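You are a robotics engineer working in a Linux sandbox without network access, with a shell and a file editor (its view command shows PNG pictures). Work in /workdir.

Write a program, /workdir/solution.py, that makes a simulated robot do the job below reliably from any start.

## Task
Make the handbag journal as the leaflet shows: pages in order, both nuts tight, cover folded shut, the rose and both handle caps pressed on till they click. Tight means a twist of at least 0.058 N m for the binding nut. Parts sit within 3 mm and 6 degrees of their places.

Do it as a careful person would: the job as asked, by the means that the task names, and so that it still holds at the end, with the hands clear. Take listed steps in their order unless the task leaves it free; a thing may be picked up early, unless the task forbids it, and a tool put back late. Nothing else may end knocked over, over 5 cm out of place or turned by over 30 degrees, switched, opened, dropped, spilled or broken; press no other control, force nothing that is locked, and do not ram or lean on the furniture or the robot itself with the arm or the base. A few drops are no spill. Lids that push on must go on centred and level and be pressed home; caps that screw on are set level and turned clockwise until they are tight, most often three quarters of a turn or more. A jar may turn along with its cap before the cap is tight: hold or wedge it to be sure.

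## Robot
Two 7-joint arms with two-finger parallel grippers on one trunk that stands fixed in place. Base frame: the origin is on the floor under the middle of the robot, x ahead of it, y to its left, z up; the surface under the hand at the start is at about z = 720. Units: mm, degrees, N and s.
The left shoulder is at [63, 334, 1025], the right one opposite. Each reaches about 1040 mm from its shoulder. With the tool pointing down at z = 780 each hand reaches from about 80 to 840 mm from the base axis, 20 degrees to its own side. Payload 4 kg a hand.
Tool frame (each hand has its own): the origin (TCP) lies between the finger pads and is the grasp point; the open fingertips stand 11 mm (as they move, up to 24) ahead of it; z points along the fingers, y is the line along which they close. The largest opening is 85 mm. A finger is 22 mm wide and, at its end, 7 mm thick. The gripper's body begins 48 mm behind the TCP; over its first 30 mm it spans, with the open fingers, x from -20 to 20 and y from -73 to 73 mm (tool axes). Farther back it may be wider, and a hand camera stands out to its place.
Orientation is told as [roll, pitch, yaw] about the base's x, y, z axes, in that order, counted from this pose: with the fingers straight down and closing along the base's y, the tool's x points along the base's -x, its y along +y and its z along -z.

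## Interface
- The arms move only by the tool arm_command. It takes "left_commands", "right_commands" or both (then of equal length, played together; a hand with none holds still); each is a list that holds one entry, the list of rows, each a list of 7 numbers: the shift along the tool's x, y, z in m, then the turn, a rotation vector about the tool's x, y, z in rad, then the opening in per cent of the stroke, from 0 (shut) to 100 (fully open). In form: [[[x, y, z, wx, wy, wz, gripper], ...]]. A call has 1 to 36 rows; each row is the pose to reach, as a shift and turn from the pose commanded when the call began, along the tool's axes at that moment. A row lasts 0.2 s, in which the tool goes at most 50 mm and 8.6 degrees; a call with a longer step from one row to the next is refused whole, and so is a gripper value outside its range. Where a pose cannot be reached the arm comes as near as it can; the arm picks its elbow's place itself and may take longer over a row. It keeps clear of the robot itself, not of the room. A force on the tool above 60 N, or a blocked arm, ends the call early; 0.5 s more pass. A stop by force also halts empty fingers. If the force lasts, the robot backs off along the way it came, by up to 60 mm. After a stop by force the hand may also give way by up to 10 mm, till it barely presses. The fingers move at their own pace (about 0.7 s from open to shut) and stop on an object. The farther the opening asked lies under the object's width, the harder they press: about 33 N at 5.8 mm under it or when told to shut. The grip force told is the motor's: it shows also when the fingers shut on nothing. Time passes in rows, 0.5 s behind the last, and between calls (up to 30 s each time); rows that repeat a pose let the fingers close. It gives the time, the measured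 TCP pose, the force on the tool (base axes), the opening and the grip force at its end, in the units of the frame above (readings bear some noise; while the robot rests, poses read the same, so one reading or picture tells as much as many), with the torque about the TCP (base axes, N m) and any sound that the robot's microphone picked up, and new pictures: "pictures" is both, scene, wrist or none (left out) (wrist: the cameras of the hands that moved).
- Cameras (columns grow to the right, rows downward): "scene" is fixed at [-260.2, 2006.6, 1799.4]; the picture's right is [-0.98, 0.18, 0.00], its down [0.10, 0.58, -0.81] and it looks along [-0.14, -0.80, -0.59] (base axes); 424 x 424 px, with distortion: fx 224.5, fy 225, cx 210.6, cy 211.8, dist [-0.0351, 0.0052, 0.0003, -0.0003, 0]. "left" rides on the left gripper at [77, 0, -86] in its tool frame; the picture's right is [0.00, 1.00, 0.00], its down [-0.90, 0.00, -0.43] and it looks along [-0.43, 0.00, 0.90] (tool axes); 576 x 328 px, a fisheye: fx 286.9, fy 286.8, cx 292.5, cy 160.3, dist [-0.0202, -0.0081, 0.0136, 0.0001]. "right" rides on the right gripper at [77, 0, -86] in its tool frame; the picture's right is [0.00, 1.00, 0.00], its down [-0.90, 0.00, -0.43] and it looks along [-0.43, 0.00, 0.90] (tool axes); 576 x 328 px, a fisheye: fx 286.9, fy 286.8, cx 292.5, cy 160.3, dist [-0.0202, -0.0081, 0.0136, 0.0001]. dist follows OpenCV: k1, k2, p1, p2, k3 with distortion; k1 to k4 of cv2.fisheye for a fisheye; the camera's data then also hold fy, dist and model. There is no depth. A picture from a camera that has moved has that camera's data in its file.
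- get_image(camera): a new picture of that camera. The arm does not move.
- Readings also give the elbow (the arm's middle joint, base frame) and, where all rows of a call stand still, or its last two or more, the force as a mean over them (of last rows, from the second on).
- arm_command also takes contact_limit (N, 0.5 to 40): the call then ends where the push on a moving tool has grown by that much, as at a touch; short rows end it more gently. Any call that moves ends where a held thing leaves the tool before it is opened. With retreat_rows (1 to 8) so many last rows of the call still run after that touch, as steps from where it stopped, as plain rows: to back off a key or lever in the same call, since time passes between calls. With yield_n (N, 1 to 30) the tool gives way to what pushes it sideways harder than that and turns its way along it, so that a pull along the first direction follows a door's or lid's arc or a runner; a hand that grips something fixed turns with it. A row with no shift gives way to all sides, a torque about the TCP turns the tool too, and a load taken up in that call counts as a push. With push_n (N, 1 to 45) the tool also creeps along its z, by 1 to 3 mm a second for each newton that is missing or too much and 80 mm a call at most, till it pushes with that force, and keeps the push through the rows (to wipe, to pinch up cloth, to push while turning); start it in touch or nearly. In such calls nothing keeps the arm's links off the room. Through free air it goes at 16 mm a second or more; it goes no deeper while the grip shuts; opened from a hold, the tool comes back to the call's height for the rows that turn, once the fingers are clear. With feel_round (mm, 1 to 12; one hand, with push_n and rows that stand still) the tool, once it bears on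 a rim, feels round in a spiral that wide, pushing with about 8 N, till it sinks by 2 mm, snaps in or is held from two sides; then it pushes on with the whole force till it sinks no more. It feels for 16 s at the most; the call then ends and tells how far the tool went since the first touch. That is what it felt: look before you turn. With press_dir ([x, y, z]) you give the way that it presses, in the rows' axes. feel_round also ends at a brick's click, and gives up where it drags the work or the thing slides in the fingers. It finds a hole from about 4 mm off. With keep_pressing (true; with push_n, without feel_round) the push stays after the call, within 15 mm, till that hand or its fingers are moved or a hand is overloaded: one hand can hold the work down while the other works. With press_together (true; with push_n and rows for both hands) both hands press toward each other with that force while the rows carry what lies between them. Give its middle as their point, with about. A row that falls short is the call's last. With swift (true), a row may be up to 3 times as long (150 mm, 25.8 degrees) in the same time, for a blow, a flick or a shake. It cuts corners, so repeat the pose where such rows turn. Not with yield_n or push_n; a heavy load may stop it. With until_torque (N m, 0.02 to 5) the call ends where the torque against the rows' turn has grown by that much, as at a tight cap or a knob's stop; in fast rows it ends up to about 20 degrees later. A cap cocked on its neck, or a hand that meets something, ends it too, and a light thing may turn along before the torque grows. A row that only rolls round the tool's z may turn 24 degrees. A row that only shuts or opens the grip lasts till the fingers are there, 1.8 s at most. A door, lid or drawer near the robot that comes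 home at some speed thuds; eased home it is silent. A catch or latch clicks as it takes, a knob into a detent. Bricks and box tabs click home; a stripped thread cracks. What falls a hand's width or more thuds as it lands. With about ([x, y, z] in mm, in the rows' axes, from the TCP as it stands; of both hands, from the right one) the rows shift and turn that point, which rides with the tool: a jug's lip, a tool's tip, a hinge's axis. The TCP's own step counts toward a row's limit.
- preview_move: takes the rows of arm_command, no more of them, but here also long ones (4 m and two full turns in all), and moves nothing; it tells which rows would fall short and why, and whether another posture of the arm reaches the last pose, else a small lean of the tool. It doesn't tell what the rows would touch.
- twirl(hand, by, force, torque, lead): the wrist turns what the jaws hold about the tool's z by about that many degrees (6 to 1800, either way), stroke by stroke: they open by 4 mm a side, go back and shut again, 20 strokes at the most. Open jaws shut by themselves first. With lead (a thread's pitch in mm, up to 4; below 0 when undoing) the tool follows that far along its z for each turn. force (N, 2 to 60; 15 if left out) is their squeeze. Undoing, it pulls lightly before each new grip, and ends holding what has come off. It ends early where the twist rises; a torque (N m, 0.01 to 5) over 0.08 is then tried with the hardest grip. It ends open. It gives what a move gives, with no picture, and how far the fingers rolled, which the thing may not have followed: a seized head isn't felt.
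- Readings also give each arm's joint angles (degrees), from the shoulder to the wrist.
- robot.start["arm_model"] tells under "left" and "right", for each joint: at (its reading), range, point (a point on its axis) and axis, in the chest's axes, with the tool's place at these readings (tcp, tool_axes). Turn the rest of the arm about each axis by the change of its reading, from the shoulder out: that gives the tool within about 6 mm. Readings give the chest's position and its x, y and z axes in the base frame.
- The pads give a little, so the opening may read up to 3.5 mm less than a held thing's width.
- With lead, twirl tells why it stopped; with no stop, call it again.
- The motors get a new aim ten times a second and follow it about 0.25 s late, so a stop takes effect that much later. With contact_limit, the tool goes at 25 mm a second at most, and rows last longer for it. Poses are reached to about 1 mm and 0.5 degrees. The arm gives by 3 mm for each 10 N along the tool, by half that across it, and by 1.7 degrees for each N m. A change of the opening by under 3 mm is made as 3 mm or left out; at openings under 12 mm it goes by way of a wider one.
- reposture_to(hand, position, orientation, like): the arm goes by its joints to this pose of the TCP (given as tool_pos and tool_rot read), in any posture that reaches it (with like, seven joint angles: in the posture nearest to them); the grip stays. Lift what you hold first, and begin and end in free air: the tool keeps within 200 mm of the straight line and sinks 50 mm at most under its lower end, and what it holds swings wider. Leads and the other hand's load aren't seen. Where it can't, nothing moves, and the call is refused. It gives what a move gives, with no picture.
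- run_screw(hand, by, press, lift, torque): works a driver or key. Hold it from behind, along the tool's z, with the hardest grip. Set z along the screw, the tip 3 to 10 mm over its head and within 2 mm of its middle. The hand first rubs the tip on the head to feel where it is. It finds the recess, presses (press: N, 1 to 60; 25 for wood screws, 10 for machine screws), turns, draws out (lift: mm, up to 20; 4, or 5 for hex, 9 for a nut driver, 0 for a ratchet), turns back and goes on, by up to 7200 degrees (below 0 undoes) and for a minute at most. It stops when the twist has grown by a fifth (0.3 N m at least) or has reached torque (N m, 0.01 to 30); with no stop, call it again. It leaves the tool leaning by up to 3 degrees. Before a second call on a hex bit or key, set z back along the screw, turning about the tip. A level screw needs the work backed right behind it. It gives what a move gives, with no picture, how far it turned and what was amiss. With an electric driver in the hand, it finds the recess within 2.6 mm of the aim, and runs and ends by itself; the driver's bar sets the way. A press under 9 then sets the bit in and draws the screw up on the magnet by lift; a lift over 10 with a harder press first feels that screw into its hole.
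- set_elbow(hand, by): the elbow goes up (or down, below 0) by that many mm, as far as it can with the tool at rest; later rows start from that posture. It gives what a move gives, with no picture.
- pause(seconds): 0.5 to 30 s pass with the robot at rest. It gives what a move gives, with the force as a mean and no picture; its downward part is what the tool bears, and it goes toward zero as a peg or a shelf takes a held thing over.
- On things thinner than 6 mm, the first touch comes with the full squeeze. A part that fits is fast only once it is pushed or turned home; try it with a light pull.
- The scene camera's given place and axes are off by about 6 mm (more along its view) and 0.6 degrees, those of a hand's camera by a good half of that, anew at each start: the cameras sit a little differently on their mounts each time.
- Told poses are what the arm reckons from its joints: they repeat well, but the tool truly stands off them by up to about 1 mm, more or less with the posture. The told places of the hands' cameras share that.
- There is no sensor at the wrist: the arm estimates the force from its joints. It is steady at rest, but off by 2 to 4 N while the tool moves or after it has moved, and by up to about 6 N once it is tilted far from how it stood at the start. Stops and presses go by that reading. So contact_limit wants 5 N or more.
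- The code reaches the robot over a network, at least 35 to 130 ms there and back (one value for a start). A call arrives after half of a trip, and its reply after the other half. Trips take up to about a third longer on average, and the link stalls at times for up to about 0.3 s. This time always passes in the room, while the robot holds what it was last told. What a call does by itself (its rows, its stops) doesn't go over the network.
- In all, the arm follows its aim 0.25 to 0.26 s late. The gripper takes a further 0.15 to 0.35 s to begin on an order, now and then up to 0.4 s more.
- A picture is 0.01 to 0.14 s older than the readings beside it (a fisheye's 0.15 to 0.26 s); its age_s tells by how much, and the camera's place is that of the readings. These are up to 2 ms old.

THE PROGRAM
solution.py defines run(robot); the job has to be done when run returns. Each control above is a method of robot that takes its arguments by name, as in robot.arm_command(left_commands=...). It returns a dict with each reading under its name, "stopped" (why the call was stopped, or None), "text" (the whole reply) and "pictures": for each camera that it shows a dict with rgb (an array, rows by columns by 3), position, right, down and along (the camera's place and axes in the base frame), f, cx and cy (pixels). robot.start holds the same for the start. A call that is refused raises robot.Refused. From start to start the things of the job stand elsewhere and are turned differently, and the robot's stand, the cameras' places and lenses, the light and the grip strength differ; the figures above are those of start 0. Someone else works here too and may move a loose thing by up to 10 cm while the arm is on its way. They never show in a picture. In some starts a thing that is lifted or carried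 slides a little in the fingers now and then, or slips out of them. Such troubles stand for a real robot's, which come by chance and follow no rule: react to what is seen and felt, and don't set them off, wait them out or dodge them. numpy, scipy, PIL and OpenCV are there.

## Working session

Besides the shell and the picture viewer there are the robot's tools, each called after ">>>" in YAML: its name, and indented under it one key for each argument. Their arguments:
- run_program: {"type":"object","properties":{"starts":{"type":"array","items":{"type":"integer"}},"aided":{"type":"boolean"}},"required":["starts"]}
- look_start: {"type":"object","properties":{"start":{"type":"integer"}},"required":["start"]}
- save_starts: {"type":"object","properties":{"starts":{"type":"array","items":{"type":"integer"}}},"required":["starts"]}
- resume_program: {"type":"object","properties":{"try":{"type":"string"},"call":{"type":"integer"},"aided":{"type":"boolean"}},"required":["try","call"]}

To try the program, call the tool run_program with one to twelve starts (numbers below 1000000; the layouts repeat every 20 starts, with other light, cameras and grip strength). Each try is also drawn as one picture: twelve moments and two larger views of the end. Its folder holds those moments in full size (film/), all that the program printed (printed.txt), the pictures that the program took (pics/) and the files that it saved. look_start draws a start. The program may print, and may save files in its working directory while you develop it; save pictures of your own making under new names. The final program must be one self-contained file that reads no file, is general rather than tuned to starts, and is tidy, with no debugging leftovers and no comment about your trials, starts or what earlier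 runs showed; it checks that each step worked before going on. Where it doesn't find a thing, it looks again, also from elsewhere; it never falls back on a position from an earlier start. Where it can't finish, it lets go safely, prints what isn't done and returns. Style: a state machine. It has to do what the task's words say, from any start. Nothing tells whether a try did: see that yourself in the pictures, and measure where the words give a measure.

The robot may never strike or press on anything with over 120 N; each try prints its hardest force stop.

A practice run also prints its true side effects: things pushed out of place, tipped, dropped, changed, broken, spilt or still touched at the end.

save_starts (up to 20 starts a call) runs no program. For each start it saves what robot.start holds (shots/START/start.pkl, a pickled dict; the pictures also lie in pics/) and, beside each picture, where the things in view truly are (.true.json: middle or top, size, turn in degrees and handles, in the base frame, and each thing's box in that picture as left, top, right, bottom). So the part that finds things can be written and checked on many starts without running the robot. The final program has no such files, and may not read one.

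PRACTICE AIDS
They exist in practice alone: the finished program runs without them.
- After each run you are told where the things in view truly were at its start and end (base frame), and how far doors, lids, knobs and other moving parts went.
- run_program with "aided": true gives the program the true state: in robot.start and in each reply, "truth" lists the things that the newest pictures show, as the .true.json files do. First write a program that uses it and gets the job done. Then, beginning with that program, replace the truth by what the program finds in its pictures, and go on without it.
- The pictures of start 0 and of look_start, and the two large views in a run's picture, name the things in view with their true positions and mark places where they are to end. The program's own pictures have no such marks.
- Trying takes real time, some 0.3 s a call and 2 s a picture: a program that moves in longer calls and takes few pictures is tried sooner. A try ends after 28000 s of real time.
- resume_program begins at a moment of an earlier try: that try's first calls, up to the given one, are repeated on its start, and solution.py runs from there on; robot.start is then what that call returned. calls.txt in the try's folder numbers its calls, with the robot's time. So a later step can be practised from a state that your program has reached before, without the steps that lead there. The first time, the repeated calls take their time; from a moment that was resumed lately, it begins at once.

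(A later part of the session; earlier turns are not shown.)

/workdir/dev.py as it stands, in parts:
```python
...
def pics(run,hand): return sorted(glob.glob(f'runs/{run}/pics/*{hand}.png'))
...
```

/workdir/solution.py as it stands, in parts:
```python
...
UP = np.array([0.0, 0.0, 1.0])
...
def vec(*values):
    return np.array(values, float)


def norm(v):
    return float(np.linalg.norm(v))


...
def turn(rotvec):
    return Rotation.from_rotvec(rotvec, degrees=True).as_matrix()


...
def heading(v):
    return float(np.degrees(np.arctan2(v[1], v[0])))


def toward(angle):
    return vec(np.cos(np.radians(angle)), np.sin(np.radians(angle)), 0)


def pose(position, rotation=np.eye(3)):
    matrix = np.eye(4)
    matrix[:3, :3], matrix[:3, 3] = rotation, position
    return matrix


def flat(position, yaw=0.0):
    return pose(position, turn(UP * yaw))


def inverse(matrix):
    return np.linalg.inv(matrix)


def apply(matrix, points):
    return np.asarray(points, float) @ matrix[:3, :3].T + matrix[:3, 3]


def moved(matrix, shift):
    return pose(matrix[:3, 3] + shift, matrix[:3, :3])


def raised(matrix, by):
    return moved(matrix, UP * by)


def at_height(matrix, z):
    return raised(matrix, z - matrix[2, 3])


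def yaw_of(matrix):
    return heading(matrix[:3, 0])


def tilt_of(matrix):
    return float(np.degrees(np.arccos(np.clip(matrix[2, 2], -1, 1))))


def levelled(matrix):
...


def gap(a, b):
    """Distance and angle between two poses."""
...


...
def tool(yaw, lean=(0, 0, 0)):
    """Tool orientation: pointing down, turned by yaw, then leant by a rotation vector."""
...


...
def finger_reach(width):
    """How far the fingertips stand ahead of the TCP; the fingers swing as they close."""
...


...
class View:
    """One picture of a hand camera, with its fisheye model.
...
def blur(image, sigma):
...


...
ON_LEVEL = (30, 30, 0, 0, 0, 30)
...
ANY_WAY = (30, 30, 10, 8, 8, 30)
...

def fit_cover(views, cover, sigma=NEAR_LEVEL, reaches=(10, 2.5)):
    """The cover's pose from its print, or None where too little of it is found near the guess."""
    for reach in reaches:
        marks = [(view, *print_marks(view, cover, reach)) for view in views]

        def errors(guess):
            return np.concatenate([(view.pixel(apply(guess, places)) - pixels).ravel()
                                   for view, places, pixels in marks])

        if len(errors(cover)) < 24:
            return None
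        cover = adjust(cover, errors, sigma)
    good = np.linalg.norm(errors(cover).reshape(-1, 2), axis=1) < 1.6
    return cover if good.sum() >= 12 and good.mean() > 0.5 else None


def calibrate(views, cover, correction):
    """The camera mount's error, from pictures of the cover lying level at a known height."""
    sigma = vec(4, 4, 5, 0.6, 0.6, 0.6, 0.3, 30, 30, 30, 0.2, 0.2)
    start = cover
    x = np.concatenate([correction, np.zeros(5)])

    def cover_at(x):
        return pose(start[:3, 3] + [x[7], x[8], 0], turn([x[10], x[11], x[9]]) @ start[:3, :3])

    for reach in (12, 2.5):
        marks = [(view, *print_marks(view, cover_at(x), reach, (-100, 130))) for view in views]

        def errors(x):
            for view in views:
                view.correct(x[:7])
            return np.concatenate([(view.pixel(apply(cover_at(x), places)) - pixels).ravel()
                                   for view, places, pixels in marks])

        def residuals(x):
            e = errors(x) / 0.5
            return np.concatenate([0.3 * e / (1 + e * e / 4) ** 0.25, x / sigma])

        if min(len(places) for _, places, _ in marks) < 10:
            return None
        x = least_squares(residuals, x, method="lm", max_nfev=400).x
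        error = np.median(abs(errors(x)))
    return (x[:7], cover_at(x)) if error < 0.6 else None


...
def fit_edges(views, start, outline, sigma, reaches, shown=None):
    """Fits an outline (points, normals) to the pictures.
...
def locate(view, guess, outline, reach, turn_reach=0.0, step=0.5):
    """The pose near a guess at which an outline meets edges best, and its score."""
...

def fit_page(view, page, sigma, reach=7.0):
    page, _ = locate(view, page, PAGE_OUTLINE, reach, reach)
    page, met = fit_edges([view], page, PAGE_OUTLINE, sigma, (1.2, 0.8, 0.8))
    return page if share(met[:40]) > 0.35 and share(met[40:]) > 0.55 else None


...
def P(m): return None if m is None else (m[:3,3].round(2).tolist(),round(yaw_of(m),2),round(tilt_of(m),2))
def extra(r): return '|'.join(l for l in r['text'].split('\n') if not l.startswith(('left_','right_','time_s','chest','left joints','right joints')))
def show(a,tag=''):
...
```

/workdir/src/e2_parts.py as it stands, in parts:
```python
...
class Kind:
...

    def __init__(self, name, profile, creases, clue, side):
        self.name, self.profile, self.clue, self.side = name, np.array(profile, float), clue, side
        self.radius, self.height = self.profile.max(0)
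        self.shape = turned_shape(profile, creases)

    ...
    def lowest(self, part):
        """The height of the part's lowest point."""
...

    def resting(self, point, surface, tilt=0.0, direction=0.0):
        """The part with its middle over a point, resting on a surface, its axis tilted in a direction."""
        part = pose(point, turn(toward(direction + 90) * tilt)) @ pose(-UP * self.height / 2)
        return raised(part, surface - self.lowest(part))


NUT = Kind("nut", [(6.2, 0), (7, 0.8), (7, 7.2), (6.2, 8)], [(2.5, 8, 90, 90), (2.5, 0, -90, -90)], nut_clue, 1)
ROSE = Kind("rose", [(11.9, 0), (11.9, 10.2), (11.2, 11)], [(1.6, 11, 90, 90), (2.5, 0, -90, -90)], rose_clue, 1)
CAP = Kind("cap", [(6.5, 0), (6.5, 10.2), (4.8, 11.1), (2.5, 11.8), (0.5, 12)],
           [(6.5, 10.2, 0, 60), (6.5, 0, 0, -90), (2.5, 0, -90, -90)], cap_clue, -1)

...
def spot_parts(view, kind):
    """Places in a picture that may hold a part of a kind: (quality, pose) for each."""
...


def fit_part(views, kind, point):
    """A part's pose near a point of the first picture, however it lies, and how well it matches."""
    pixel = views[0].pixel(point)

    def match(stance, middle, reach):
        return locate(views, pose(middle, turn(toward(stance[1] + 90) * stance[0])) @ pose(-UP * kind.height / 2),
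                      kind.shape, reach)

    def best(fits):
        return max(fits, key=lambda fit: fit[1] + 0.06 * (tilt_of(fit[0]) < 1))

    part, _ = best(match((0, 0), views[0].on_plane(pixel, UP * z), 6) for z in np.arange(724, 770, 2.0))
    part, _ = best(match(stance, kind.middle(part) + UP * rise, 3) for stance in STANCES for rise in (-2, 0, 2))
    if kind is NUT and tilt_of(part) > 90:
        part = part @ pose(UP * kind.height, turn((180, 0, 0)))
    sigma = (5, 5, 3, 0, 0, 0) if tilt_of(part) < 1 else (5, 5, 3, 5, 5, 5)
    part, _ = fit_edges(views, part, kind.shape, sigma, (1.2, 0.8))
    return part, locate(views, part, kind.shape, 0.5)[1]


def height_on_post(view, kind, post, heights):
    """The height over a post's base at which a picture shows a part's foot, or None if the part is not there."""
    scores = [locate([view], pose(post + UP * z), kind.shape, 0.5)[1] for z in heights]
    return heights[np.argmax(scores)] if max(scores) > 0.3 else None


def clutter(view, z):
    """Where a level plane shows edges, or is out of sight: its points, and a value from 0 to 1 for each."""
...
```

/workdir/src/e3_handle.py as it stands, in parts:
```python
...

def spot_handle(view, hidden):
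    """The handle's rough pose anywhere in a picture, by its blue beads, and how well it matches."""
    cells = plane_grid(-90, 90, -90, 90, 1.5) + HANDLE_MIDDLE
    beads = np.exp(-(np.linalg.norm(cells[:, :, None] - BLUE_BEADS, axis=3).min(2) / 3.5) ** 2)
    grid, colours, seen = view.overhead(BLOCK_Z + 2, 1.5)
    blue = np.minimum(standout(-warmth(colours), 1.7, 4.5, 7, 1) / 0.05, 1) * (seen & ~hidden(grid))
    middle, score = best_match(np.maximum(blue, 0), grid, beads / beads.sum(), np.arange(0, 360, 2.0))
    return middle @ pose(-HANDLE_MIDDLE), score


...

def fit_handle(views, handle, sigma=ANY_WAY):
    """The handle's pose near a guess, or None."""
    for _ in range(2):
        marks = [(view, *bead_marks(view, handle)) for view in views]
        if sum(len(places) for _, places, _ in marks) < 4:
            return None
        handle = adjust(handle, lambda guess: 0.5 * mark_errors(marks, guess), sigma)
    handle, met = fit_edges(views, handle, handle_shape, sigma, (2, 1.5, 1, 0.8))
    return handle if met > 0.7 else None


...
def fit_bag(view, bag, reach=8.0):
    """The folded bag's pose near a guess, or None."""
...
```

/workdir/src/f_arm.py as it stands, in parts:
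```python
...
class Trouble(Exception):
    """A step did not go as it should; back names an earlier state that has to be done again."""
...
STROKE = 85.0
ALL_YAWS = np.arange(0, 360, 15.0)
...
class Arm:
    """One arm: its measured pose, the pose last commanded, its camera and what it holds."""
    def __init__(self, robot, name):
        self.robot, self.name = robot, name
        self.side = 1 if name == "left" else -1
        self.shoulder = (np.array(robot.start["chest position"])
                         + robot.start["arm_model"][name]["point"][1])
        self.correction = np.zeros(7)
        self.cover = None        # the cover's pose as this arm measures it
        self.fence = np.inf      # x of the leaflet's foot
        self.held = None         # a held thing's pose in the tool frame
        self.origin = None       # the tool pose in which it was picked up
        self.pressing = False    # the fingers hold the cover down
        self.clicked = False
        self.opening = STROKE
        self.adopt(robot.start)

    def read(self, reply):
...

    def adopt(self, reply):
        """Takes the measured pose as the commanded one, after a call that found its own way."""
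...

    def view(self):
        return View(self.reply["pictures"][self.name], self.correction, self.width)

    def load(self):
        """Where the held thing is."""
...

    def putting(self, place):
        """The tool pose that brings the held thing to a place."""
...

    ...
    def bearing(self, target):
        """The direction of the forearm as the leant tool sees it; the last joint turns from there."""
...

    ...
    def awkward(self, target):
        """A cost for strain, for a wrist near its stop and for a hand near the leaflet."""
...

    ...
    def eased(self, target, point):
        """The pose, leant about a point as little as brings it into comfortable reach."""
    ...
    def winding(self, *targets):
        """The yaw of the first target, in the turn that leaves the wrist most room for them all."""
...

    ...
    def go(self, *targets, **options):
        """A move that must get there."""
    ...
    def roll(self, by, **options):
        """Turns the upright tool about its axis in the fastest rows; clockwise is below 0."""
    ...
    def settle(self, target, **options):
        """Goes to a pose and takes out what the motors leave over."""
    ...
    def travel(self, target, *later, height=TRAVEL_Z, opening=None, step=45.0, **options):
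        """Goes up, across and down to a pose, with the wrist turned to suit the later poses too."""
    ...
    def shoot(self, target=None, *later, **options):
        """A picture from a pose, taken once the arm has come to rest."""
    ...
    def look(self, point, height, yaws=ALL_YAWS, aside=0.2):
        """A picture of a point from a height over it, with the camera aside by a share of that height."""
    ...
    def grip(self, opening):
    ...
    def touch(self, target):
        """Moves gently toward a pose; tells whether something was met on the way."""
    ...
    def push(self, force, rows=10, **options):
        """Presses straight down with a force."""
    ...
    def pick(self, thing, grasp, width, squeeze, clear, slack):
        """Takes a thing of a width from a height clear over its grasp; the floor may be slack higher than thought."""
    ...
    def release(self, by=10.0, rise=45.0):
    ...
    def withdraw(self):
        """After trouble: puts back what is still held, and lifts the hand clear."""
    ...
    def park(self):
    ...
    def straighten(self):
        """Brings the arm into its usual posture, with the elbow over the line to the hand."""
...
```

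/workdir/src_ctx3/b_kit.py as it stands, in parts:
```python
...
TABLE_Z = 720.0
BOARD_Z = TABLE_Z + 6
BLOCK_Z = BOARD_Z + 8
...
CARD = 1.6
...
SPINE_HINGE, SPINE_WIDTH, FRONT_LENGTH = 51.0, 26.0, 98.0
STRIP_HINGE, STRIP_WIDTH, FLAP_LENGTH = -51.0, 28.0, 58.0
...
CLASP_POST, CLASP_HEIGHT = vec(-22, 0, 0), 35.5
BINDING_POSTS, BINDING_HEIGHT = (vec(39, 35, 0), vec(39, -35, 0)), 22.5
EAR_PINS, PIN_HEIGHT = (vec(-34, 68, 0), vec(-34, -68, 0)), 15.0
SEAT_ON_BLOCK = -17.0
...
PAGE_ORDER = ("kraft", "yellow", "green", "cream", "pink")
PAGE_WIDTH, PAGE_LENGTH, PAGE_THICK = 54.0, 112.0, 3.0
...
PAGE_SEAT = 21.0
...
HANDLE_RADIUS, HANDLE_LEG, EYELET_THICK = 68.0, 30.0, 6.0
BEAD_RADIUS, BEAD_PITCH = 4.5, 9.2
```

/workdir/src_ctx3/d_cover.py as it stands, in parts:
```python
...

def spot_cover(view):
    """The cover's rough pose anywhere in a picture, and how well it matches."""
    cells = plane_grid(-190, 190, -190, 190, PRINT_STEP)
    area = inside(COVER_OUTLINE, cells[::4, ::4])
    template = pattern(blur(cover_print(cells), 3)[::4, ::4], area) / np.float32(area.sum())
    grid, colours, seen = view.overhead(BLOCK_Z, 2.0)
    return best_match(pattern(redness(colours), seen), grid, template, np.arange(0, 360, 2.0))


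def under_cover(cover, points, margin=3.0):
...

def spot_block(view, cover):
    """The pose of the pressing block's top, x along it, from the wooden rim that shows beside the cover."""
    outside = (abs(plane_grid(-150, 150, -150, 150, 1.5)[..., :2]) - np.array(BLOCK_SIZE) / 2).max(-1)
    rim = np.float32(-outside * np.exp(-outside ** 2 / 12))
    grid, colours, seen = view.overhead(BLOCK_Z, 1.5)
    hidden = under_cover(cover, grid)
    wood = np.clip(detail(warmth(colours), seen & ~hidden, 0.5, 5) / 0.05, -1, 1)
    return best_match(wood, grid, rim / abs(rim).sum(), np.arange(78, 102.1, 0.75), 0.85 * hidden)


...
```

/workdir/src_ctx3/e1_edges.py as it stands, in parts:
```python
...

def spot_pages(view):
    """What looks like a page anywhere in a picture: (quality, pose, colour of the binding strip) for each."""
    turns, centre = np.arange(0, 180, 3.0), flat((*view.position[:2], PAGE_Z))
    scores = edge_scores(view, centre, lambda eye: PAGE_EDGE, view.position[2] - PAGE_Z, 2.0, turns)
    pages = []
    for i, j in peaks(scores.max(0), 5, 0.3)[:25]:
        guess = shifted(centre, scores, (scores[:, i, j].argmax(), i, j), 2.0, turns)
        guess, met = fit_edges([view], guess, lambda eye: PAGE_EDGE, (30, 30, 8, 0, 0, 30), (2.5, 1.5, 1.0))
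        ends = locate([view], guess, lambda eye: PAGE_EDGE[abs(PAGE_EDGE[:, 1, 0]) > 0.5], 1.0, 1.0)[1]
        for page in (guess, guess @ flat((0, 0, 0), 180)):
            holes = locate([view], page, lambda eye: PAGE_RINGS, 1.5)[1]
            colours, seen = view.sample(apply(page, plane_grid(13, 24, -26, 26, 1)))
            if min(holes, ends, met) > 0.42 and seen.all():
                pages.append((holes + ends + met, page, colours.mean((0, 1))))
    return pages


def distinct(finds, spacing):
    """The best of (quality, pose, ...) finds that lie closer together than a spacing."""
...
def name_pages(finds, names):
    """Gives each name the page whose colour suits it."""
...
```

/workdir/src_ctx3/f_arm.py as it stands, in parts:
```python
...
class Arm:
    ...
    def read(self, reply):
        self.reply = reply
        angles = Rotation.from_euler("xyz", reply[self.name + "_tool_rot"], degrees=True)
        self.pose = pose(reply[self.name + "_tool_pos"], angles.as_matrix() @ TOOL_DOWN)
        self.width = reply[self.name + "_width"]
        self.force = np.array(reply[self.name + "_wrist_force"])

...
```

```bash
cd /workdir; python3 - <<'E'
s=open('src/f_arm.py').read()
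s=s.replace("        self.cover = None        # the cover's pose as this arm measures it\n","        self.bias = np.eye(4)    # turns a true pose into the one that this arm measures\n")
open('src/f_arm.py','w').write(s)
s=open('src/e2_parts.py').read()
old=s[s.index("    def resting("):s.index("NUT = Kind")]
s=s.replace(old,'''    def hold(self, pitch, offset):
        """The tool's pose in the part's frame: pitched about the closing line, and offset from the axis."""
        tip = vec(offset, 0, self.clearance + 11 * np.sin(np.radians(abs(pitch))))
        return pose(tip, tool(0, (0, pitch, 0))) @ pose(-UP * finger_reach(2 * self.radius))


''')
s=s.replace('''    def __init__(self, name, profile, creases, clue, side):
        self.name, self.profile, self.clue, self.side = name, np.array(profile, float), clue, side
''','''    def __init__(self, name, profile, creases, clue, clearance, squeeze):
        self.name, self.profile, self.clue = name, np.array(profile, float), clue
        self.clearance, self.squeeze = clearance, squeeze
''')
s=s.replace("nut_clue, 1)","nut_clue,\n           clearance=1.5, squeeze=11)").replace("rose_clue, 1)","rose_clue,\n            clearance=2.5, squeeze=0)").replace("cap_clue, -1)","cap_clue, clearance=3.0, squeeze=0)")
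open('src/e2_parts.py','w').write(s)
s=open('src/b_kit.py').read()
s=s.rstrip('\n')+'''
HANDLE_APEX = vec(-HANDLE_RADIUS - HANDLE_LEG, 0, 0)
HANDLE_SEAT = flat((EAR_PINS[0][0], 0, EYELET_THICK / 2))

# Heights of a part's foot over the back panel.
NUT_LOOSE, NUT_TIGHT, ROSE_HOME, CAP_HOME = 19.0, 15.0, 27.0, 6.0
NUT_PITCH = 0.8

'''
open('src/b_kit.py','w').write(s)
E
cat > src/g_bench.py <<'E'
# ---------------------------------------------------------------- finding and handling things

class State(Enum):
    SURVEY = "finding the cover and the pressing block"
    SEAT_COVER = "laying the cover on the block"
    CALIBRATE = "measuring the cameras against the cover"
    STACK_PAGES = "stacking the pages"
    SET_NUTS = "setting the nuts on their posts"
    TIGHTEN_NUTS = "tightening the nuts"
    MAKE_ROOM = "making room to fold"
    FOLD_FRONT = "folding the front panel"
    FOLD_FLAP = "folding the flap"
    PRESS_ROSE = "pressing the rose on"
    LAY_HANDLE = "laying the handle on its pins"
    PRESS_CAPS = "pressing the caps on"
    DONE = "done"


ACROSS = (165.0, 180.0, 195.0)      # yaws at which the picture's long side lies along the bench
FLAP_V = 32.0                       # where along its width the flap is folded and held


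class Bench:
    """What is known of the things on the bench, and the skills to find, take and press them."""

    def __init__(self, robot):
        self.robot = robot
        self.left, self.right = Arm(robot, "left"), Arm(robot, "right")
        self.block = self.cover = self.handle = None
        self.folded = False
        self.pages = {}
        self.leads = {NUT: [], ROSE: [], CAP: []}

    def use(self, arm):
        """Gets the other arm out of the way, unless it is holding the cover down."""
        other = self.right if arm is self.left else self.left
        if not other.pressing:
            other.park()
        return arm

    def on_cover(self, arm, point, yaw=0.0):
        """A pose in the cover's frame, as an arm measures it."""
        return arm.bias @ self.cover @ flat(point, yaw)

    def seat(self):
        return self.block @ flat((SEAT_ON_BLOCK, 0, CARD))

    def sweep(self, side, near=None):
        """Points from over which the whole bench is seen: those nearest a point, or on one side, first."""
        points = [self.block[:3, 3] + (x, side * y, BOARD_Z - BLOCK_Z) for y in (320, 30, -240) for x in (-140, 20)]
        return points if near is None else sorted(points, key=lambda point: norm(point - near))

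    # -- the cover

    def find_cover(self):
        """Looks for the open cover, at its last place first."""
        arm = self.use(self.left)
        points = [vec(x, y, BLOCK_Z) for x in (560, 400) for y in (100, 350, -150)]
        if self.cover is not None:
            points.insert(0, apply(self.cover, (20, 0, 0)))
        for point in points:
            view = arm.look(point, 265, ACROSS)
            cover, score = spot_cover(view)
            if score > 0.38:
                cover = fit_cover([view], cover, ANY_WAY)
                if cover is not None:
                    self.cover = cover
                    return view
        raise Trouble("the cover was not found")

    def find_block(self, view):
        """Looks again from over where the block seems to be, till it is in the middle of the picture."""
        for point in (vec(*self.cover[:2, 3], BLOCK_Z) + (0, y, 0) for y in (-200, 200, 0)):
            for _ in range(3):
                block, score = spot_block(view, self.cover)
                if score < 0.3:
                    break
                if abs(block[1, 3] - view.position[1]) < 45 and score > 0.38:
                    self.block = block
                    self.left.fence = self.right.fence = block[0, 3] + 125
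                    return
                view = self.left.look(block[:3, 3], 265, ACROSS)
            view = self.left.look(point, 265, ACROSS)
        raise Trouble("the pressing block was not found")

    def track(self, arm, view):
        """Brings the cover's pose up to date from a close picture."""
        guess = arm.bias @ self.cover
        cover = fit_bag(view, guess) if self.folded else fit_cover([view], guess, ON_LEVEL)
        if cover is None:
            raise Trouble("the cover is not where it was", None if self.folded else State.SEAT_COVER)
        self.cover = inverse(arm.bias) @ cover

    # -- pages and handle

    def find_pages(self, names):
        arm, finds = self.use(self.left), []
        row = [self.block[:3, 3] + (-165, y, 0) for y in (95, -95)]
        for point in row + self.sweep(1):
            finds += [find for find in spot_pages(arm.look(point, 250, ACROSS))
                      if gap(find[1], self.on_cover(arm, (PAGE_SEAT, 0, 0)))[0] > 25]
            finds = distinct(finds, 25)
            if len(finds) >= len(names):
                self.pages = name_pages(finds, names)
                return
        raise Trouble("not all pages were found")

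    def find_handle(self):
        arm = self.use(self.right)
        points = [self.block[:3, 3] + (20, y, 0) for y in (-300, -150)] + self.sweep(-1)
        if self.handle is not None:
            points.insert(0, apply(self.handle, HANDLE_MIDDLE))
        for point in points:
            view = arm.look(point, 240, ACROSS)
            handle, score = spot_handle(view, lambda grid: under_cover(self.cover, grid) & (not self.folded))
            self.handle = fit_handle([view], handle) if score > 0.4 else None
            if self.handle is not None:
                return
        raise Trouble("the handle was not found")

    def take_handle(self, place):
        """Takes the handle by the apex of its arc, in the way that suits a place for it too."""
        arm = self.right
        hold = min((pose(HANDLE_APEX + UP * (finger_reach(9) - 5), tool(yaw)) for yaw in (90, -90)),
                   key=lambda hold: arm.awkward(self.handle @ hold) + arm.awkward(place @ hold))
        view = arm.shoot(raised(self.handle @ hold, 45), place @ hold, opening=28)
        handle = fit_handle([view], self.handle)
        if handle is None:
            raise Trouble("the handle is not where it was")
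        self.handle = handle
        arm.pick(handle, handle @ hold, 2 * BEAD_RADIUS, 0, clear=16, slack=4)

    def crowding(self, handle, height):
        """Whether the handle lies on the cover's seat, or higher than a height where the flap is hooked."""
        u, v, z = apply(inverse(self.seat()) @ handle, BEADS[:, 0]).T
        return ((u > -165) & (u < 200) & (abs(v) < 78) | (u > -225) & (abs(v - FLAP_V) < 28) & (z > height)).any()

    def clear_handle(self, height):
        """Moves the handle away from the block if it is in the way; tells whether it was."""
        self.find_handle()
        if not self.crowding(self.handle, height):
            return False
        place = at_height(levelled(self.handle), BOARD_Z + BEAD_RADIUS)
        while self.crowding(moved(place, 12 * self.block[:3, 0]), -np.inf):
            place = moved(place, -5 * self.block[:3, 0])
        arm = self.right
        self.take_handle(place)
        arm.travel(arm.putting(at_height(place, BLOCK_Z + BEAD_RADIUS + 4)), height=790, step=25)
        arm.touch(arm.putting(at_height(place, BLOCK_Z + BEAD_RADIUS)))
        arm.release()
        self.handle = place
        return True

    # -- nuts, rose and caps

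    def arm_for(self, kind):
        return self.use(self.right if kind is CAP else self.left)

    def loose(self, kind, point):
        """Whether a point is one where a loose part may lie: not on the leaflet, and not a seat of its kind."""
        seats = {NUT: BINDING_POSTS, ROSE: (CLASP_POST,), CAP: (*EAR_PINS, CLASP_POST)}[kind]
        place = apply(inverse(self.cover), point)
        return point[0] < self.block[0, 3] + 135 and min(norm((place - seat)[:2]) for seat in seats) > 9

    def note_leads(self, view, kind):
        leads = []
        for clue, spot in spot_parts(view, kind):
            if self.loose(kind, spot[:3, 3]):
                shape = locate([view], raised(spot, -kind.height / 2), kind.shape, 3)[1]
                leads.append((min(clue, 0.7) + shape - 0.4 * under_cover(self.cover, spot[:3, 3]), spot))
        self.leads[kind] = distinct(self.leads[kind] + leads, 12)

    def inspect(self, arm, kind, lead):
        """Looks closely at a lead from two sides; gives the part's pose and the pictures, or None."""
        views = [arm.look(lead[:3, 3], 150)]
        spots = [spot[:3, 3] for _, spot in spot_parts(views[0], kind) if norm((spot - lead)[:2, 3]) < 14]
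        if not spots:
            self.note_leads(views[0], kind)
            return None
        views.append(arm.look(spots[0], 135, arm.yaw + vec(-120, -90, 90, 120), aside=0.5))
        part, score = fit_part(views, kind, spots[0])
        if tilt_of(part) > 10 and score > 0.2:
            first = arm.yaw
            views += [arm.look(kind.middle(part), 125, [first + by], aside=0.6) for by in (-120, 120)]
            part, score = fit_part(views, kind, spots[0])
        return (part, views) if score > 0.33 and self.loose(kind, part[:3, 3]) else None

    def find_part(self, kind):
        """Follows up the leads for a kind of part, sweeping the bench for more; the find stays the first lead."""
        arm, refuted = self.arm_for(kind), []
        last = self.leads[kind][0][1][:3, 3] if self.leads[kind] else None
        for count, point in enumerate([None, *self.sweep(arm.side, last)]):
            if point is not None:
                self.note_leads(arm.look(point, 230, ACROSS), kind)
            while self.leads[kind] and self.leads[kind][0][0] > (0.9, 0.9, 0.7, 0.7, 0.6, 0.6, 0.45)[count]:
                lead = self.leads[kind].pop(0)[1]
                if len(refuted) > 12 or any(norm((lead - other)[:2, 3]) < 8 for other in refuted):
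                    continue
                found = self.inspect(arm, kind, lead)
                if found:
                    self.leads[kind].insert(0, (2.0, pose(kind.middle(found[0]))))
                    return found
                refuted.append(lead)
        raise Trouble(f"no loose {kind.name} was found")

    def take_part(self, arm, kind, part, views, grasp, *later):
        """Looks once more from just over a grasp, and takes the part."""
        view = arm.shoot(raised(grasp, 32), *later, opening=2 * kind.radius + 16)
        seen, score = locate([view], part, kind.shape, 3, 0.25)
        if score < 0.27:
            raise Trouble(f"the {kind.name} is not where it was")
        if gap(seen, part)[0] < 1.2:
            seen, _ = fit_edges([view, *views], seen, kind.shape, (3, 3, 2, 0, 0, 0), (0.8,))
        arm.pick(seen, moved(grasp, (seen - part)[:3, 3]), 2 * kind.radius, kind.squeeze,
                 clear=kind.height + 2, slack=3)

    def restage(self, kind, part, views):
        """Sets a part down on a free spot nearby, turned as far toward upright as one grasp allows."""
        arm, tilt = self.arm_for(kind), tilt_of(part)
        middle, floor = kind.middle(part), kind.lowest(part)
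        grid, busy = clutter(views[0], floor)
        options = []
        for direction in [heading(part[:3, 2])] if 10 < tilt < 170 else ALL_YAWS:
            for camera, lean in ((camera, lean) for camera in (180, 0) for lean in (-20, -10, 0, 8, 15, 25)):
                tip = vec(*middle[:2], floor + 1 + 11 * np.sin(np.radians(abs(lean)))) + toward(direction) * tilt / 40
                grasp = (pose(tip, tool(direction + camera, toward(direction + 90) * lean))
                         @ pose(-UP * finger_reach(2 * kind.radius)))
                by = min(tilt, lean + (55 if camera else 10))
                cost = arm.awkward(grasp) + self.fouling(grid, busy, kind, grasp) + abs(lean - tilt / 6) / 4
                options.append((cost + 30 * (40 < tilt - by < 90), grasp, toward(direction + 90) * -by))
        _, grasp, righting = min(options, key=lambda option: option[0])
        stance = turn(righting) @ part[:3, :3]
        u, v, _ = np.moveaxis(apply(inverse(self.seat()), grid), -1, 0)
        cost = (ndimage.maximum_filter(blur(busy, 4), 35) + np.linalg.norm(grid - middle, axis=2) / 300
                + ((u > -230) & (u < 230) & (abs(v) < 105)) - np.linalg.norm(grid - arm.shoulder, axis=2).clip(0, 440) / 150)
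        spot = grid[np.unravel_index(cost.argmin(), cost.shape)]
        places = [pose(spot, turn(UP * yaw) @ stance) for yaw in ALL_YAWS]
        hold = inverse(part) @ grasp
        place = min(places, key=lambda place: arm.awkward(place @ hold)
                    - norm(apply(place @ hold, (0, 0, -150)) - self.block[:3, 3]) / 20)
        place = raised(place, TABLE_Z - 1 - kind.lowest(place))
        self.take_part(arm, kind, part, views, grasp)
        arm.travel(arm.putting(raised(place, 20)), height=795, step=20)
        arm.touch(arm.putting(place))
        self.leads[kind][0] = (2.0, pose(kind.middle(arm.load())))
        arm.release(14)

    @staticmethod
    def fouling(grid, busy, kind, grasp):
        """A cost for whatever shows where the fingers would come down."""
        centre = apply(grasp, UP * finger_reach(2 * kind.radius))
        along, across, _ = np.moveaxis(abs((grid - centre) @ turn(UP * heading(grasp[:3, 1]))), -1, 0)
        return 150 * busy[(across < 13) & (along > kind.radius + 4) & (along < kind.radius + 19)].mean()

    def fetch(self, kind, seats):
        """Takes a loose part for the most convenient of some seats (pose, pitches, offset), and gives that pose."""
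        for _ in range(5):
            part, views = self.find_part(kind)
            if tilt_of(part) < 10:
                break
            self.restage(kind, part, views)
        else:
            raise Trouble(f"the {kind.name} would not stand upright")
        arm = self.arm_for(kind)
        grid, busy = clutter(views[0], part[2, 3] + 3)
        fouling = [self.fouling(grid, busy, kind, flat(part[:3, 3], yaw) @ kind.hold(0, 0)) for yaw in ALL_YAWS]
        options = []
        for seat, pitches, offset in seats:
            for pitch in pitches:
                hold = kind.hold(pitch, offset)
                cost = arm.awkward(seat @ hold) + abs(pitch) / 2
                options += [(cost + foul + arm.awkward(flat(part[:3, 3], yaw) @ hold)
                             + abs(arm.winding(flat(part[:3, 3], yaw) @ hold) - arm.winding(seat @ hold)) / 60,
                             flat(part[:3, 3], yaw), hold, seat) for yaw, foul in zip(ALL_YAWS, fouling)]
        _, part, hold, seat = min(options, key=lambda option: option[0])
        self.take_part(arm, kind, part, views, part @ hold)
        return seat

    def bring(self, arm, kind, seat, top, height):
        """Carries the held part over a post whose top is at a height, and sets it on; gives its foot's height."""
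        place = inverse(arm.bias @ self.cover) @ seat
        view = arm.shoot(arm.putting(at_height(seat, self.cover[2, 3] + top + 35)), height=height, step=25)
        part, score = locate([view], arm.load(), kind.shape, 4, 0.25)
        part, _ = fit_edges([view], part, kind.shape, (3, 3, 0, 0, 0, 0), (0.8,))
        if score < 0.3 or gap(part, arm.load())[0] > 1.5:
            raise Trouble(f"the {kind.name} has slid in the fingers")
        arm.held = inverse(arm.pose) @ part
        self.track(arm, view)
        base = arm.bias @ self.cover @ at_height(place, 0)
        arm.settle(arm.putting(raised(base, top + 2.5)), step=15)
        arm.touch(arm.putting(raised(base, place[2, 3] - 2)))
        if self.foot(arm) > top - 2:
            arm.push(9, feel_round=2.5)
            arm.push(3)
        if self.foot(arm) > top - 2:
            raise Trouble(f"the {kind.name} did not go on its post")

    def foot(self, arm):
        """The held part's height over the back panel."""
        return apply(inverse(arm.bias @ self.cover) @ arm.load(), (0, 0, 0))[2]

    def press_home(self, arm):
        """Presses straight down, harder and harder till it clicks, and eases off."""
        arm.clicked = False
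        for force in (15, 25, 35, 45):
            arm.push(force)
            if arm.clicked:
                break
        arm.push(3)
        return arm.clicked

    # -- holding and folding the cover

    def finger(self, arm, u, v, z, width=0.0, outer=True, lean=49):
        """The leant hand whose lower finger has its tip's inner or outer corner at a point of the cover."""
        return (self.on_cover(arm, (u, v, z)) @ pose((0, 0, 0), tool(90, (0, arm.side * lean, 0)))
                @ pose((0, arm.side * (width / 2 + 4 * outer), -finger_reach(width))))

    def corner(self, arm):
        """Where on the cover the shut fingers' lower corner is."""
        return apply(inverse(arm.bias @ self.cover) @ arm.pose, (0, -4 * arm.side, finger_reach(0)))

    def hold_down(self, u, v):
        """Holds the open cover on the block with the right hand's shut fingers."""
        arm = self.right
        arm.travel(self.finger(arm, u, v, 12), height=790, opening=0)
        if not arm.touch(self.finger(arm, u, v, -4)) or abs(self.corner(arm)[2]) > 3:
            raise Trouble("the fingers did not come down on the cover")
        arm.go(raised(arm.aim, -2.5), loaded=True)
        arm.pressing = True

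    def lead_panel(self, arm, v, width, path):
        """Leads a panel along a path: the angles of its strip and of itself, and the finger's place on it."""
        strip = SPINE_WIDTH if arm.side > 0 else STRIP_WIDTH
        points = [vec(SPINE_HINGE, -CARD / 2, 0) + strip * toward(first) + run * toward(second)
                  + CARD / 2 * toward(second - 90) for first, second, run in path]
        arm.go(*(self.finger(arm, arm.side * u, v, z, width, outer=second > 130)
                 for (u, z, _), (_, second, _) in zip(points, path)), step=8, opening=width, loaded=True)

    def hook_panel(self, arm, v, width, end):
        """Gets the lower finger under the end of a panel that overhangs the block."""
        def at(depth, z):
            return self.finger(arm, end - arm.side * depth, v, z, width, outer=False)

        arm.travel(at(-9, 20), opening=width)
        arm.settle(at(-9, -2.6), step=6)
        arm.go(at(3, -2.8), at(6, -2.3), at(9, 0), at(12, 4), step=2.5)

    def close_panel(self, arm, v, width, last, u, shut):
        """Shuts the fingers over a panel and presses it down till its eyelet is over the clasp post.

        The strip leans in too far as it is led, so the panel is drawn back while it rests on the post's tip.
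        """
        for opening in np.linspace(width, 0, int(width / 25) + 2)[1:]:
            self.lead_panel(arm, v, opening, [last])
        arm.go(self.finger(arm, u, v, shut + 10), step=3)
        for drag in (5, 3, -10, 8, None):
            if not arm.touch(self.finger(arm, self.corner(arm)[0], v, shut - 5)):
                raise Trouble("the panel did not come along")
            if self.corner(arm)[2] < shut:
                arm.go(raised(arm.aim, -2), loaded=True)
                arm.pressing = True
                return
            if drag:
                arm.go(raised(arm.aim, -1), moved(arm.aim, arm.side * drag * self.cover[:3, 0] - UP),
                       step=1, loaded=True)
                arm.adopt(arm.reply)
        raise Trouble("the eyelet did not go over the clasp post")

E
cat > src/h_job.py <<'E'
# ---------------------------------------------------------------- the job

FRONT_RISE = ((5, 5, 86), (10, 10, 82), (20, 20, 74), (30, 30, 70), (45, 45, 67), (60, 60, 64), (75, 75, 61),
              (90, 90, 58), (95, 100, 54), (98, 110, 48), (101, 120, 38))
FRONT_OVER = ((101, 130, 32), (101, 140, 28), (101, 150, 26))
FLAP_PATH = ((8, 9, 42), (16, 18, 39), (28, 31, 36), (42, 46, 33), (56, 62, 31), (70, 77, 30), (84, 92, 29),
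             (95, 107, 27), (97, 120, 25), (97, 135, 24), (97, 150, 22))
PITCHES = (0, -6, 6, -12, 12, -18, 18)
STROKE_TURN, STROKES, TIGHT = 260.0, 6, 0.11
TRIES = 6


class Job(Bench):
    """One method for each state. It does one piece of work, checks it, and gives the next state."""

    def __init__(self, robot):
        super().__init__(robot)
        self.calibrated = False
        self.missing_pages = list(PAGE_ORDER)
        self.bare_posts, self.loose_nuts, self.bare_pins = [0, 1], {}, [1, 0]

    def survey(self):
        views = [View(self.robot.start["pictures"][arm.name]) for arm in (self.left, self.right)]
        cover, score = max(map(spot_cover, views), key=lambda find: find[1])
        if self.cover is None and score > 0.38:
            self.cover = cover
        self.right.straighten()
        self.right.park()
        self.left.straighten()
        self.find_block(self.find_cover())
        return State.SEAT_COVER

    def seat_cover(self):
        self.find_cover()
        offset = inverse(self.seat()) @ self.cover
        if abs(offset[0, 3]) < 15 and abs(offset[1, 3]) < 7 and abs(yaw_of(offset)) < 5 and tilt_of(offset) < 2:
            self.cover = at_height(levelled(self.cover), BLOCK_Z + CARD)
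            return State.CALIBRATE
        if self.clear_handle(np.inf):
            return State.SEAT_COVER
        arm = self.use(self.left)
        hold = pose(CLASP_POST + UP * (12 + finger_reach(5)), tool(0))
        by = 90 - yaw_of(self.cover) % 360
        midway = flat(self.seat()[:3, 3] - (35, 0, 0), yaw_of(self.cover) + by / 2)
        view = arm.shoot(raised(self.cover @ hold, 45), midway @ hold, self.seat() @ hold, opening=26)
        self.cover = fit_cover([view], self.cover, ANY_WAY)
        if self.cover is None:
            raise Trouble("the cover is not where it was")
        arm.pick(self.cover, self.cover @ hold, 5, 0, clear=28, slack=3)
        arm.go(arm.putting(at_height(self.cover, 765)), step=8)
        arm.go(*(arm.putting(at_height(place, 765)) for place in (midway, self.seat())), step=20)
        arm.go(arm.putting(raised(self.seat(), 15)), step=8, rest=3, pictures="wrist")
        held = fit_cover([arm.view()], arm.load(), ANY_WAY)
        if held is not None:
            arm.held = inverse(arm.pose) @ held
        arm.settle(arm.putting(raised(self.seat(), 8)), step=8)
        arm.touch(arm.putting(raised(self.seat(), -8)))
        self.cover = self.seat()
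        arm.release(14)
        return State.SEAT_COVER

    def calibrate(self):
        if not self.calibrated:
            covers = [self.calibrate_arm(self.use(arm)) for arm in (self.right, self.left)]
            self.cover, self.right.bias = covers[1], covers[0] @ inverse(covers[1])
            self.calibrated = True
            self.find_block(self.find_cover())
            return State.SEAT_COVER
        self.cover = at_height(self.cover, self.cover_z)
        return State.STACK_PAGES

    def calibrate_arm(self, arm):
        """Feels for the cover's height, then finds the camera's errors from six pictures; gives the cover's pose."""
        centre = apply(self.cover, (10, 0, 0))
        views = [arm.shoot(arm.eased(pose(centre + shift, tool(yaw)), centre), opening=STROKE) for shift, yaw in
                 (((0, 0, 170), -90), ((0, 70, 85), -90), ((0, -70, 85), -120), ((0, 0, 85), -180),
                  ((0, 0, 85), -260), ((-30, 30, 75), -240))]
        feeler = arm.eased(pose(centre + UP * finger_reach(0), tool(-180)), centre)
        arm.travel(raised(feeler, 12), height=800, opening=0)
        if not arm.touch(raised(feeler, -6)):
            raise Trouble("the cover was not felt", State.SEAT_COVER)
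        self.cover_z = apply(arm.pose, [(x, y, finger_reach(0)) for x in (-9, 9) for y in (-4, 4)])[:, 2].min()
        arm.go(raised(arm.aim, 50), step=15)
        found = calibrate(views, at_height(self.cover, self.cover_z), arm.correction)
        if found is None:
            raise Trouble("the cover's print was not found in all pictures", State.SEAT_COVER)
        arm.correction = found[0]
        return levelled(found[1])

    def stack_pages(self):
        if not self.missing_pages:
            return State.SET_NUTS
        arm, name = self.use(self.left), self.missing_pages[0]
        if name not in self.pages:
            self.find_pages(self.missing_pages)
        page = self.pages.pop(name)
        level = PAGE_THICK * (len(PAGE_ORDER) - len(self.missing_pages) + 1)
        seat = self.on_cover(arm, (PAGE_SEAT, 0, level))
        hold = min((pose((0, 40 * end, finger_reach(PAGE_WIDTH) - 5), tool(90 * end)) for end in (1, -1)),
                   key=lambda hold: arm.awkward(page @ hold) + arm.awkward(seat @ hold))
        view = arm.shoot(raised(page @ hold, 40), seat @ hold, height=800, opening=PAGE_WIDTH + 12)
        page = fit_page(view, page, (30, 30, 8, 1, 1, 30))
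        if page is None:
            raise Trouble(f"the {name} page is not where it was")
        page = levelled(page) if tilt_of(page) < 2.5 else page
        arm.pick(page, page @ hold, PAGE_WIDTH, PAGE_WIDTH - 2, clear=9, slack=4)
        over = BINDING_HEIGHT + PAGE_THICK - level
        view = arm.shoot(arm.putting(raised(seat, over + 5)), height=800, step=25)
        page = fit_page(view, arm.load(), (10, 10, 2, 2, 2, 5))
        if page is None:
            raise Trouble(f"the {name} page has slid in the fingers")
        arm.held = inverse(arm.pose) @ page
        self.track(arm, view)
        seat = self.on_cover(arm, (PAGE_SEAT, 0, level))
        arm.settle(arm.putting(raised(seat, over + 1.5)))
        arm.touch(arm.putting(raised(seat, 3)))
        if arm.load()[2, 3] > seat[2, 3] + 7:
            raise Trouble(f"the {name} page did not go over the posts")
        arm.release(rise=30)
        page = fit_page(arm.shoot(), seat, (5, 5, 5, 1, 1, 5), reach=2)
        if page is None or gap(page, seat)[0] > 2.5:
            raise Trouble(f"the {name} page does not lie on the stack")
        self.missing_pages.pop(0)
        return State.STACK_PAGES

    def nut_height(self, post):
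        """The height of the nut on a binding post, or None if there is none."""
        arm = self.left
        view = arm.look(self.on_cover(arm, BINDING_POSTS[post] + UP * NUT_LOOSE)[:3, 3], 130, (-120, -90, -60), 0.6)
        self.track(arm, view)
        return height_on_post(view, NUT, self.on_cover(arm, BINDING_POSTS[post])[:3, 3], np.arange(12, 25, 0.25))

    def set_nuts(self):
        if not self.bare_posts:
            return State.TIGHTEN_NUTS
        arm, post = self.left, self.bare_posts[0]
        self.right.park()
        seats = [(self.on_cover(arm, BINDING_POSTS[post] + UP * NUT_LOOSE, yaw), PITCHES, 0) for yaw in (150, 180, 210)]
        self.bring(arm, NUT, self.fetch(NUT, seats), BINDING_HEIGHT, 800)
        arm.release(rise=30)
        self.leads[NUT].pop(0)
        height = self.nut_height(post)
        if height is None or height > NUT_LOOSE + 2:
            raise Trouble("the nut does not sit on its post")
        self.loose_nuts[self.bare_posts.pop(0)] = 0
        return State.SET_NUTS

    def tighten_nuts(self):
        if not self.loose_nuts:
            return State.MAKE_ROOM
        arm, post = self.left, min(self.loose_nuts)
        if not self.right.pressing:
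            self.hold_down(-68, 0)
        height = self.nut_height(post)
        if height is None:
            del self.loose_nuts[post]
            self.bare_posts.append(post)
            raise Trouble("a nut has come off its post", State.SET_NUTS)

        def grasp():
            foot = NUT_LOOSE - self.loose_nuts[post] * STROKE_TURN / 360 * NUT_PITCH
            upright = self.on_cover(arm, BINDING_POSTS[post] + UP * foot) @ NUT.hold(0, 0)
            return pose(upright[:3, 3], tool(arm.bearing(upright) - 180 + STROKE_TURN / 2))

        arm.travel(raised(grasp(), 12), height=800, opening=22)
        arm.settle(grasp(), step=6)
        while self.loose_nuts[post] < STROKES:
            arm.grip(NUT.squeeze)
            if arm.width < NUT.squeeze + 0.5:
                raise Trouble("the fingers did not close on the nut")
            arm.go(raised(arm.aim, -1), loaded=True)
            stopped = arm.roll(-STROKE_TURN, loaded=True)
            self.loose_nuts[post] += 1
            arm.grip(22)
            if stopped or arm.roll(STROKE_TURN):
                raise Trouble("the wrist was stopped while it turned the nut")
            arm.settle(grasp())
        stops = 0
        for _ in range(4):
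            arm.adopt(self.robot.twirl(hand=arm.name, by=720, force=15, lead=NUT_PITCH, torque=TIGHT))
            stops += "twist" in (arm.reply["stopped"] or "")
            if stops == 2:
                break
        arm.release(4, rise=30)
        height = self.nut_height(post)
        if stops < 2 or height is None or height > NUT_TIGHT + 1.5:
            raise Trouble("the nut is not tight on the pages")
        del self.loose_nuts[post]
        return State.TIGHTEN_NUTS

    def make_room(self):
        """Sees to it that nothing is in the way of the folding fingers, and that the rose is ready to be taken."""
        self.right.park()
        part, views = self.find_part(ROSE)
        u, v, _ = apply(inverse(self.cover), part[:3, 3])
        if tilt_of(part) > 10 or u < 220 and abs(v) < 30 or under_cover(self.cover, part[:3, 3], 12):
            self.restage(ROSE, part, views)
            return State.MAKE_ROOM
        return State.MAKE_ROOM if self.clear_handle(2 - BEAD_RADIUS) else State.FOLD_FRONT

    def fold_front(self):
        self.right.park()
        arm = self.left
        if not self.folded:
            self.track(arm, arm.look(apply(self.cover, (0, 0, 0)), 170, (-120, -90)))
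        arm.travel(self.finger(arm, 190, 0, 40, STROKE, outer=False))
        self.hold_down(-44, 25)
        self.folded = True
        self.hook_panel(arm, 0, STROKE, 175)
        self.lead_panel(arm, 0, STROKE, FRONT_RISE)
        self.hold_down(-75, 25)
        self.lead_panel(arm, 0, STROKE, FRONT_OVER)
        self.close_panel(arm, 0, STROKE, (101, 148, 26), 26, 26.5)
        return State.FOLD_FLAP

    def fold_flap(self):
        arm = self.right
        self.hook_panel(arm, FLAP_V, 56, -137)
        self.lead_panel(arm, FLAP_V, 56, FLAP_PATH)
        self.close_panel(arm, FLAP_V, 56, (97, 148, 22), -29.5, 29.5)
        u, _, z = self.corner(arm)
        arm.go(self.finger(arm, u, FLAP_V, z - 2, lean=60), loaded=True)
        self.left.go(moved(self.left.aim, 25 * self.cover[:3, 0] + 25 * UP), step=5)
        self.left.pressing = False
        return State.PRESS_ROSE

    def press_rose(self):
        arm = self.left
        seats = [(self.on_cover(arm, CLASP_POST + UP * ROSE_HOME, 180), (0, -6, -12, -18), 0)]
        self.bring(arm, ROSE, self.fetch(ROSE, seats), CLASP_HEIGHT, 820)
        if not self.press_home(arm):
            raise Trouble("the rose did not click")
        arm.release(6)
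        arm.park()
        self.right.go(moved(self.right.aim, 20 * UP - 25 * self.cover[:3, 0]), step=5)
        self.right.pressing = False
        return State.LAY_HANDLE

    def bag_view(self):
        """A picture of the folded bag from straight above, with its pose brought up to date."""
        arm = self.use(self.right)
        view = arm.look(self.on_cover(arm, HANDLE_SEAT[:3, 3])[:3, 3], 175, (-90, -270), aside=0.1)
        self.track(arm, view)
        return view

    def lay_handle(self):
        arm = self.right
        self.bag_view()
        seat = arm.bias @ self.cover @ HANDLE_SEAT
        self.find_handle()
        self.take_handle(seat)
        view = arm.shoot(arm.putting(raised(seat, PIN_HEIGHT + 8)), height=800, step=25)
        handle = fit_handle([view], arm.load(), (5, 5, 2, 4, 4, 3))
        if handle is None:
            raise Trouble("the handle has slid in the fingers")
        arm.held = inverse(arm.pose) @ handle
        arm.settle(arm.putting(raised(seat, PIN_HEIGHT + 2)))
        arm.touch(arm.putting(raised(seat, 1.5)))
        arm.release()
        self.handle = seat
        view = self.bag_view()
        seat = arm.bias @ self.cover @ HANDLE_SEAT
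        handle = fit_handle([view], seat)
        if handle is None or max(gap(handle @ pose((0, v, 0)), seat @ pose((0, v, 0)))[0]
                                 for v in (-HANDLE_RADIUS, HANDLE_RADIUS)) > 3:
            raise Trouble("the handle's eyelets are not down on both pins")
        return State.PRESS_CAPS

    def press_caps(self):
        if not self.bare_pins:
            return State.DONE
        arm, pin = self.right, EAR_PINS[self.bare_pins[0]]
        outward = np.sign(pin[1]) * 105
        seats = [(self.on_cover(arm, pin + UP * CAP_HOME, outward), (0, -6, 6, -12, 12, 18), 4),
                 (self.on_cover(arm, pin + UP * CAP_HOME, outward + 180), (0, -6, 6, -12, 12, -18), -4)]
        self.bring(arm, CAP, self.fetch(CAP, seats), PIN_HEIGHT, 805)
        if not self.press_home(arm):
            raise Trouble("the cap did not click")
        arm.release(5)
        self.leads[CAP].pop(0)
        self.bare_pins.pop(0)
        return State.PRESS_CAPS

    def recover(self, everything=False):
        """Puts back what is held and lifts the hands clear; a hand that holds the cover down stays, till the end."""
        for arm in (self.left, self.right):
            arm.pressing &= not everything
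            try:
                if not arm.pressing:
                    arm.withdraw()
            except (Trouble, self.robot.Refused):
                arm.held = None
                arm.grip(arm.width + 10)


def run(robot):
    job, state, visits = Job(robot), State.SURVEY, Counter()
    while state is not State.DONE and visits[state] < TRIES:
        try:
            state = getattr(job, state.name.lower())()
        except (Trouble, robot.Refused) as trouble:
            print(f"Trouble while {state.value}: {trouble}")
            visits[state] += 1
            job.recover()
            state = getattr(trouble, "back", None) or state
    job.recover(everything=True)
    job.left.park()
    job.right.park()
    if state is State.DONE:
        print("The journal is finished.")
    else:
        print("Not done:", ", ".join(later.value for later in list(State)[list(State).index(state):-1]))
E
cat > trace.py <<'E'


import time, functools, pickle
T0=time.time()
np.set_printoptions(suppress=True,linewidth=200,precision=2)
def P(m): return None if m is None else (m[:3,3].round(1).tolist(),round(yaw_of(m),1),round(tilt_of(m),1))
def extra(r): return '|'.join(l for l in r['text'].split('\n') if l.strip() and not l.startswith(('left_','right_','time_s','chest','left joints','right joints','pictures','picture')))
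class Log:
    f=open('log.txt','w'); t=0; n=0; pics=[]
def log(*a):
    print(f'[{Log.n} {Log.t:.0f}s]',*a,file=Log.f,flush=True)
def S(x):
    if isinstance(x,np.ndarray): return P(x) if x.shape==(4,4) else x.round(2).tolist() if x.size<12 else '..'
    if isinstance(x,(tuple,list)): return [S(y) for y in x[:6]]
    if isinstance(x,(float,np.floating)): return round(float(x),2)
    if isinstance(x,View): return f'V{getattr(x,"n","")}'
    if isinstance(x,(Kind,Arm)): return x.name
    if callable(x): return 'f'
    return x
def traced(name,nargs=0,depth=[0]):
    fn=globals()[name]
    @functools.wraps(fn)
    def w(*a,**k):
        depth[0]+=1
        try: r=fn(*a,**k)
        finally: depth[0]-=1
        if depth[0]==0 or name=='fit_edges' and Log.top: log('  ',name,*S(a[:nargs]),'->',S(r))
        return r
    globals()[name]=w
Log.top=False
for n,k in (('spot_cover',1),('spot_block',1),('fit_cover',2),('calibrate',0),('fit_page',2),('spot_pages',1),('spot_handle',1),('fit_handle',2),('fit_bag',2),('fit_part',3),('height_on_post',2),('locate',2),('fit_edges',1)): traced(n,k)
def method(cls,name,after=None):
    fn=getattr(cls,name)
    def w(self,*a,**k):
        r=fn(self,*a,**k)
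        log('  ',getattr(self,'name',''),name,*S(a[:2]),'->',S(r),*(after(self,*a) if after else ()))
        return r
    setattr(cls,name,w)
def st(a,*_): return P(a.pose),'w',a.width,'F',a.reply[a.name+'_wrist_force'],'q',[int(q) for q in a.joints]
for n in('touch','push','pick','grip','roll'): method(Arm,n,st)
for n in('foot','corner'): method(Bench,n)
_nl=Bench.note_leads
def note_leads(self,view,kind):
    global locate
    keep=locate; locate=locate.__wrapped__
    _nl(self,view,kind); locate=keep
    log('   leads',kind.name,S(view),[(round(float(q),2),int(p[0,3]),int(p[1,3])) for q,p in self.leads[kind][:6]])
Bench.note_leads=note_leads
_view=Arm.view
def view(self):
    v=_view(self); v.n=Log.n; Log.pics.append((Log.n,self.name,self.correction.copy(),self.width)); return v
Arm.view=view
class Spy:
    def __init__(self,robot): self.robot=robot; self.start=robot.start; self.Refused=robot.Refused
    def __getattr__(self,name):
        def call(**k):
            try: r=getattr(self.robot,name)(**k)
            except self.robot.Refused as e: log('REFUSED',name,e); raise
            Log.n+=1; Log.t=r.get('time_s',Log.t); e=extra(r)
            if e and 'changed by as much as was asked' not in e or 'sound' in e: log('   !',name,e[:330])
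            return r
        return call
def snapshot(job):
    d={k:v for k,v in job.__dict__.items() if k not in('robot','left','right','leads')}
    d['leads']={k.name:v for k,v in job.leads.items()}
    for a in(job.left,job.right): d[a.name]={k:v for k,v in a.__dict__.items() if k not in('robot','reply')}
    return pickle.dumps(d)
STOP=None; SKIP=(); SNAPS={}
for s in list(State)[:-1]:
    def wrapstate(s,fn):
        def w(self):
            if STOP and list(State).index(s)>=list(State).index(State[STOP]): return State.DONE
            if s.name in SKIP: return list(State)[list(State).index(s)+1]
            print(f'{s.name[:9]}@{Log.n}',end=' '); log('==',s.name,'real',int(time.time()-T0))
            SNAPS[Log.n]=(s.name,snapshot(self)); pickle.dump({'snaps':SNAPS,'pics':Log.pics},open('snaps.pkl','wb'))
            try: return fn(self)
            except Exception as e: log('XX',type(e).__name__,e); raise
        return w
    setattr(Job,s.name.lower(),wrapstate(s,getattr(Job,s.name.lower())))
_run=run
def run(robot):
    try: _run(Spy(robot))
    finally:
        pickle.dump({'snaps':SNAPS,'pics':Log.pics},open('snaps.pkl','wb')); print('end',Log.n,Log.t,'real',int(time.time()-T0))
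E
echo 'STOP="STACK_PAGES"' > opt.py; ./mk.sh src/[a-z]*.py trace.py opt.py; python3 -m pyflakes solution.py 2>/dev/null | head; rm -f log.txt; python3 -c "import ast;ast.parse(open('solution.py').read())"; mv trace.py tr.py
```

```text
(no output)
```

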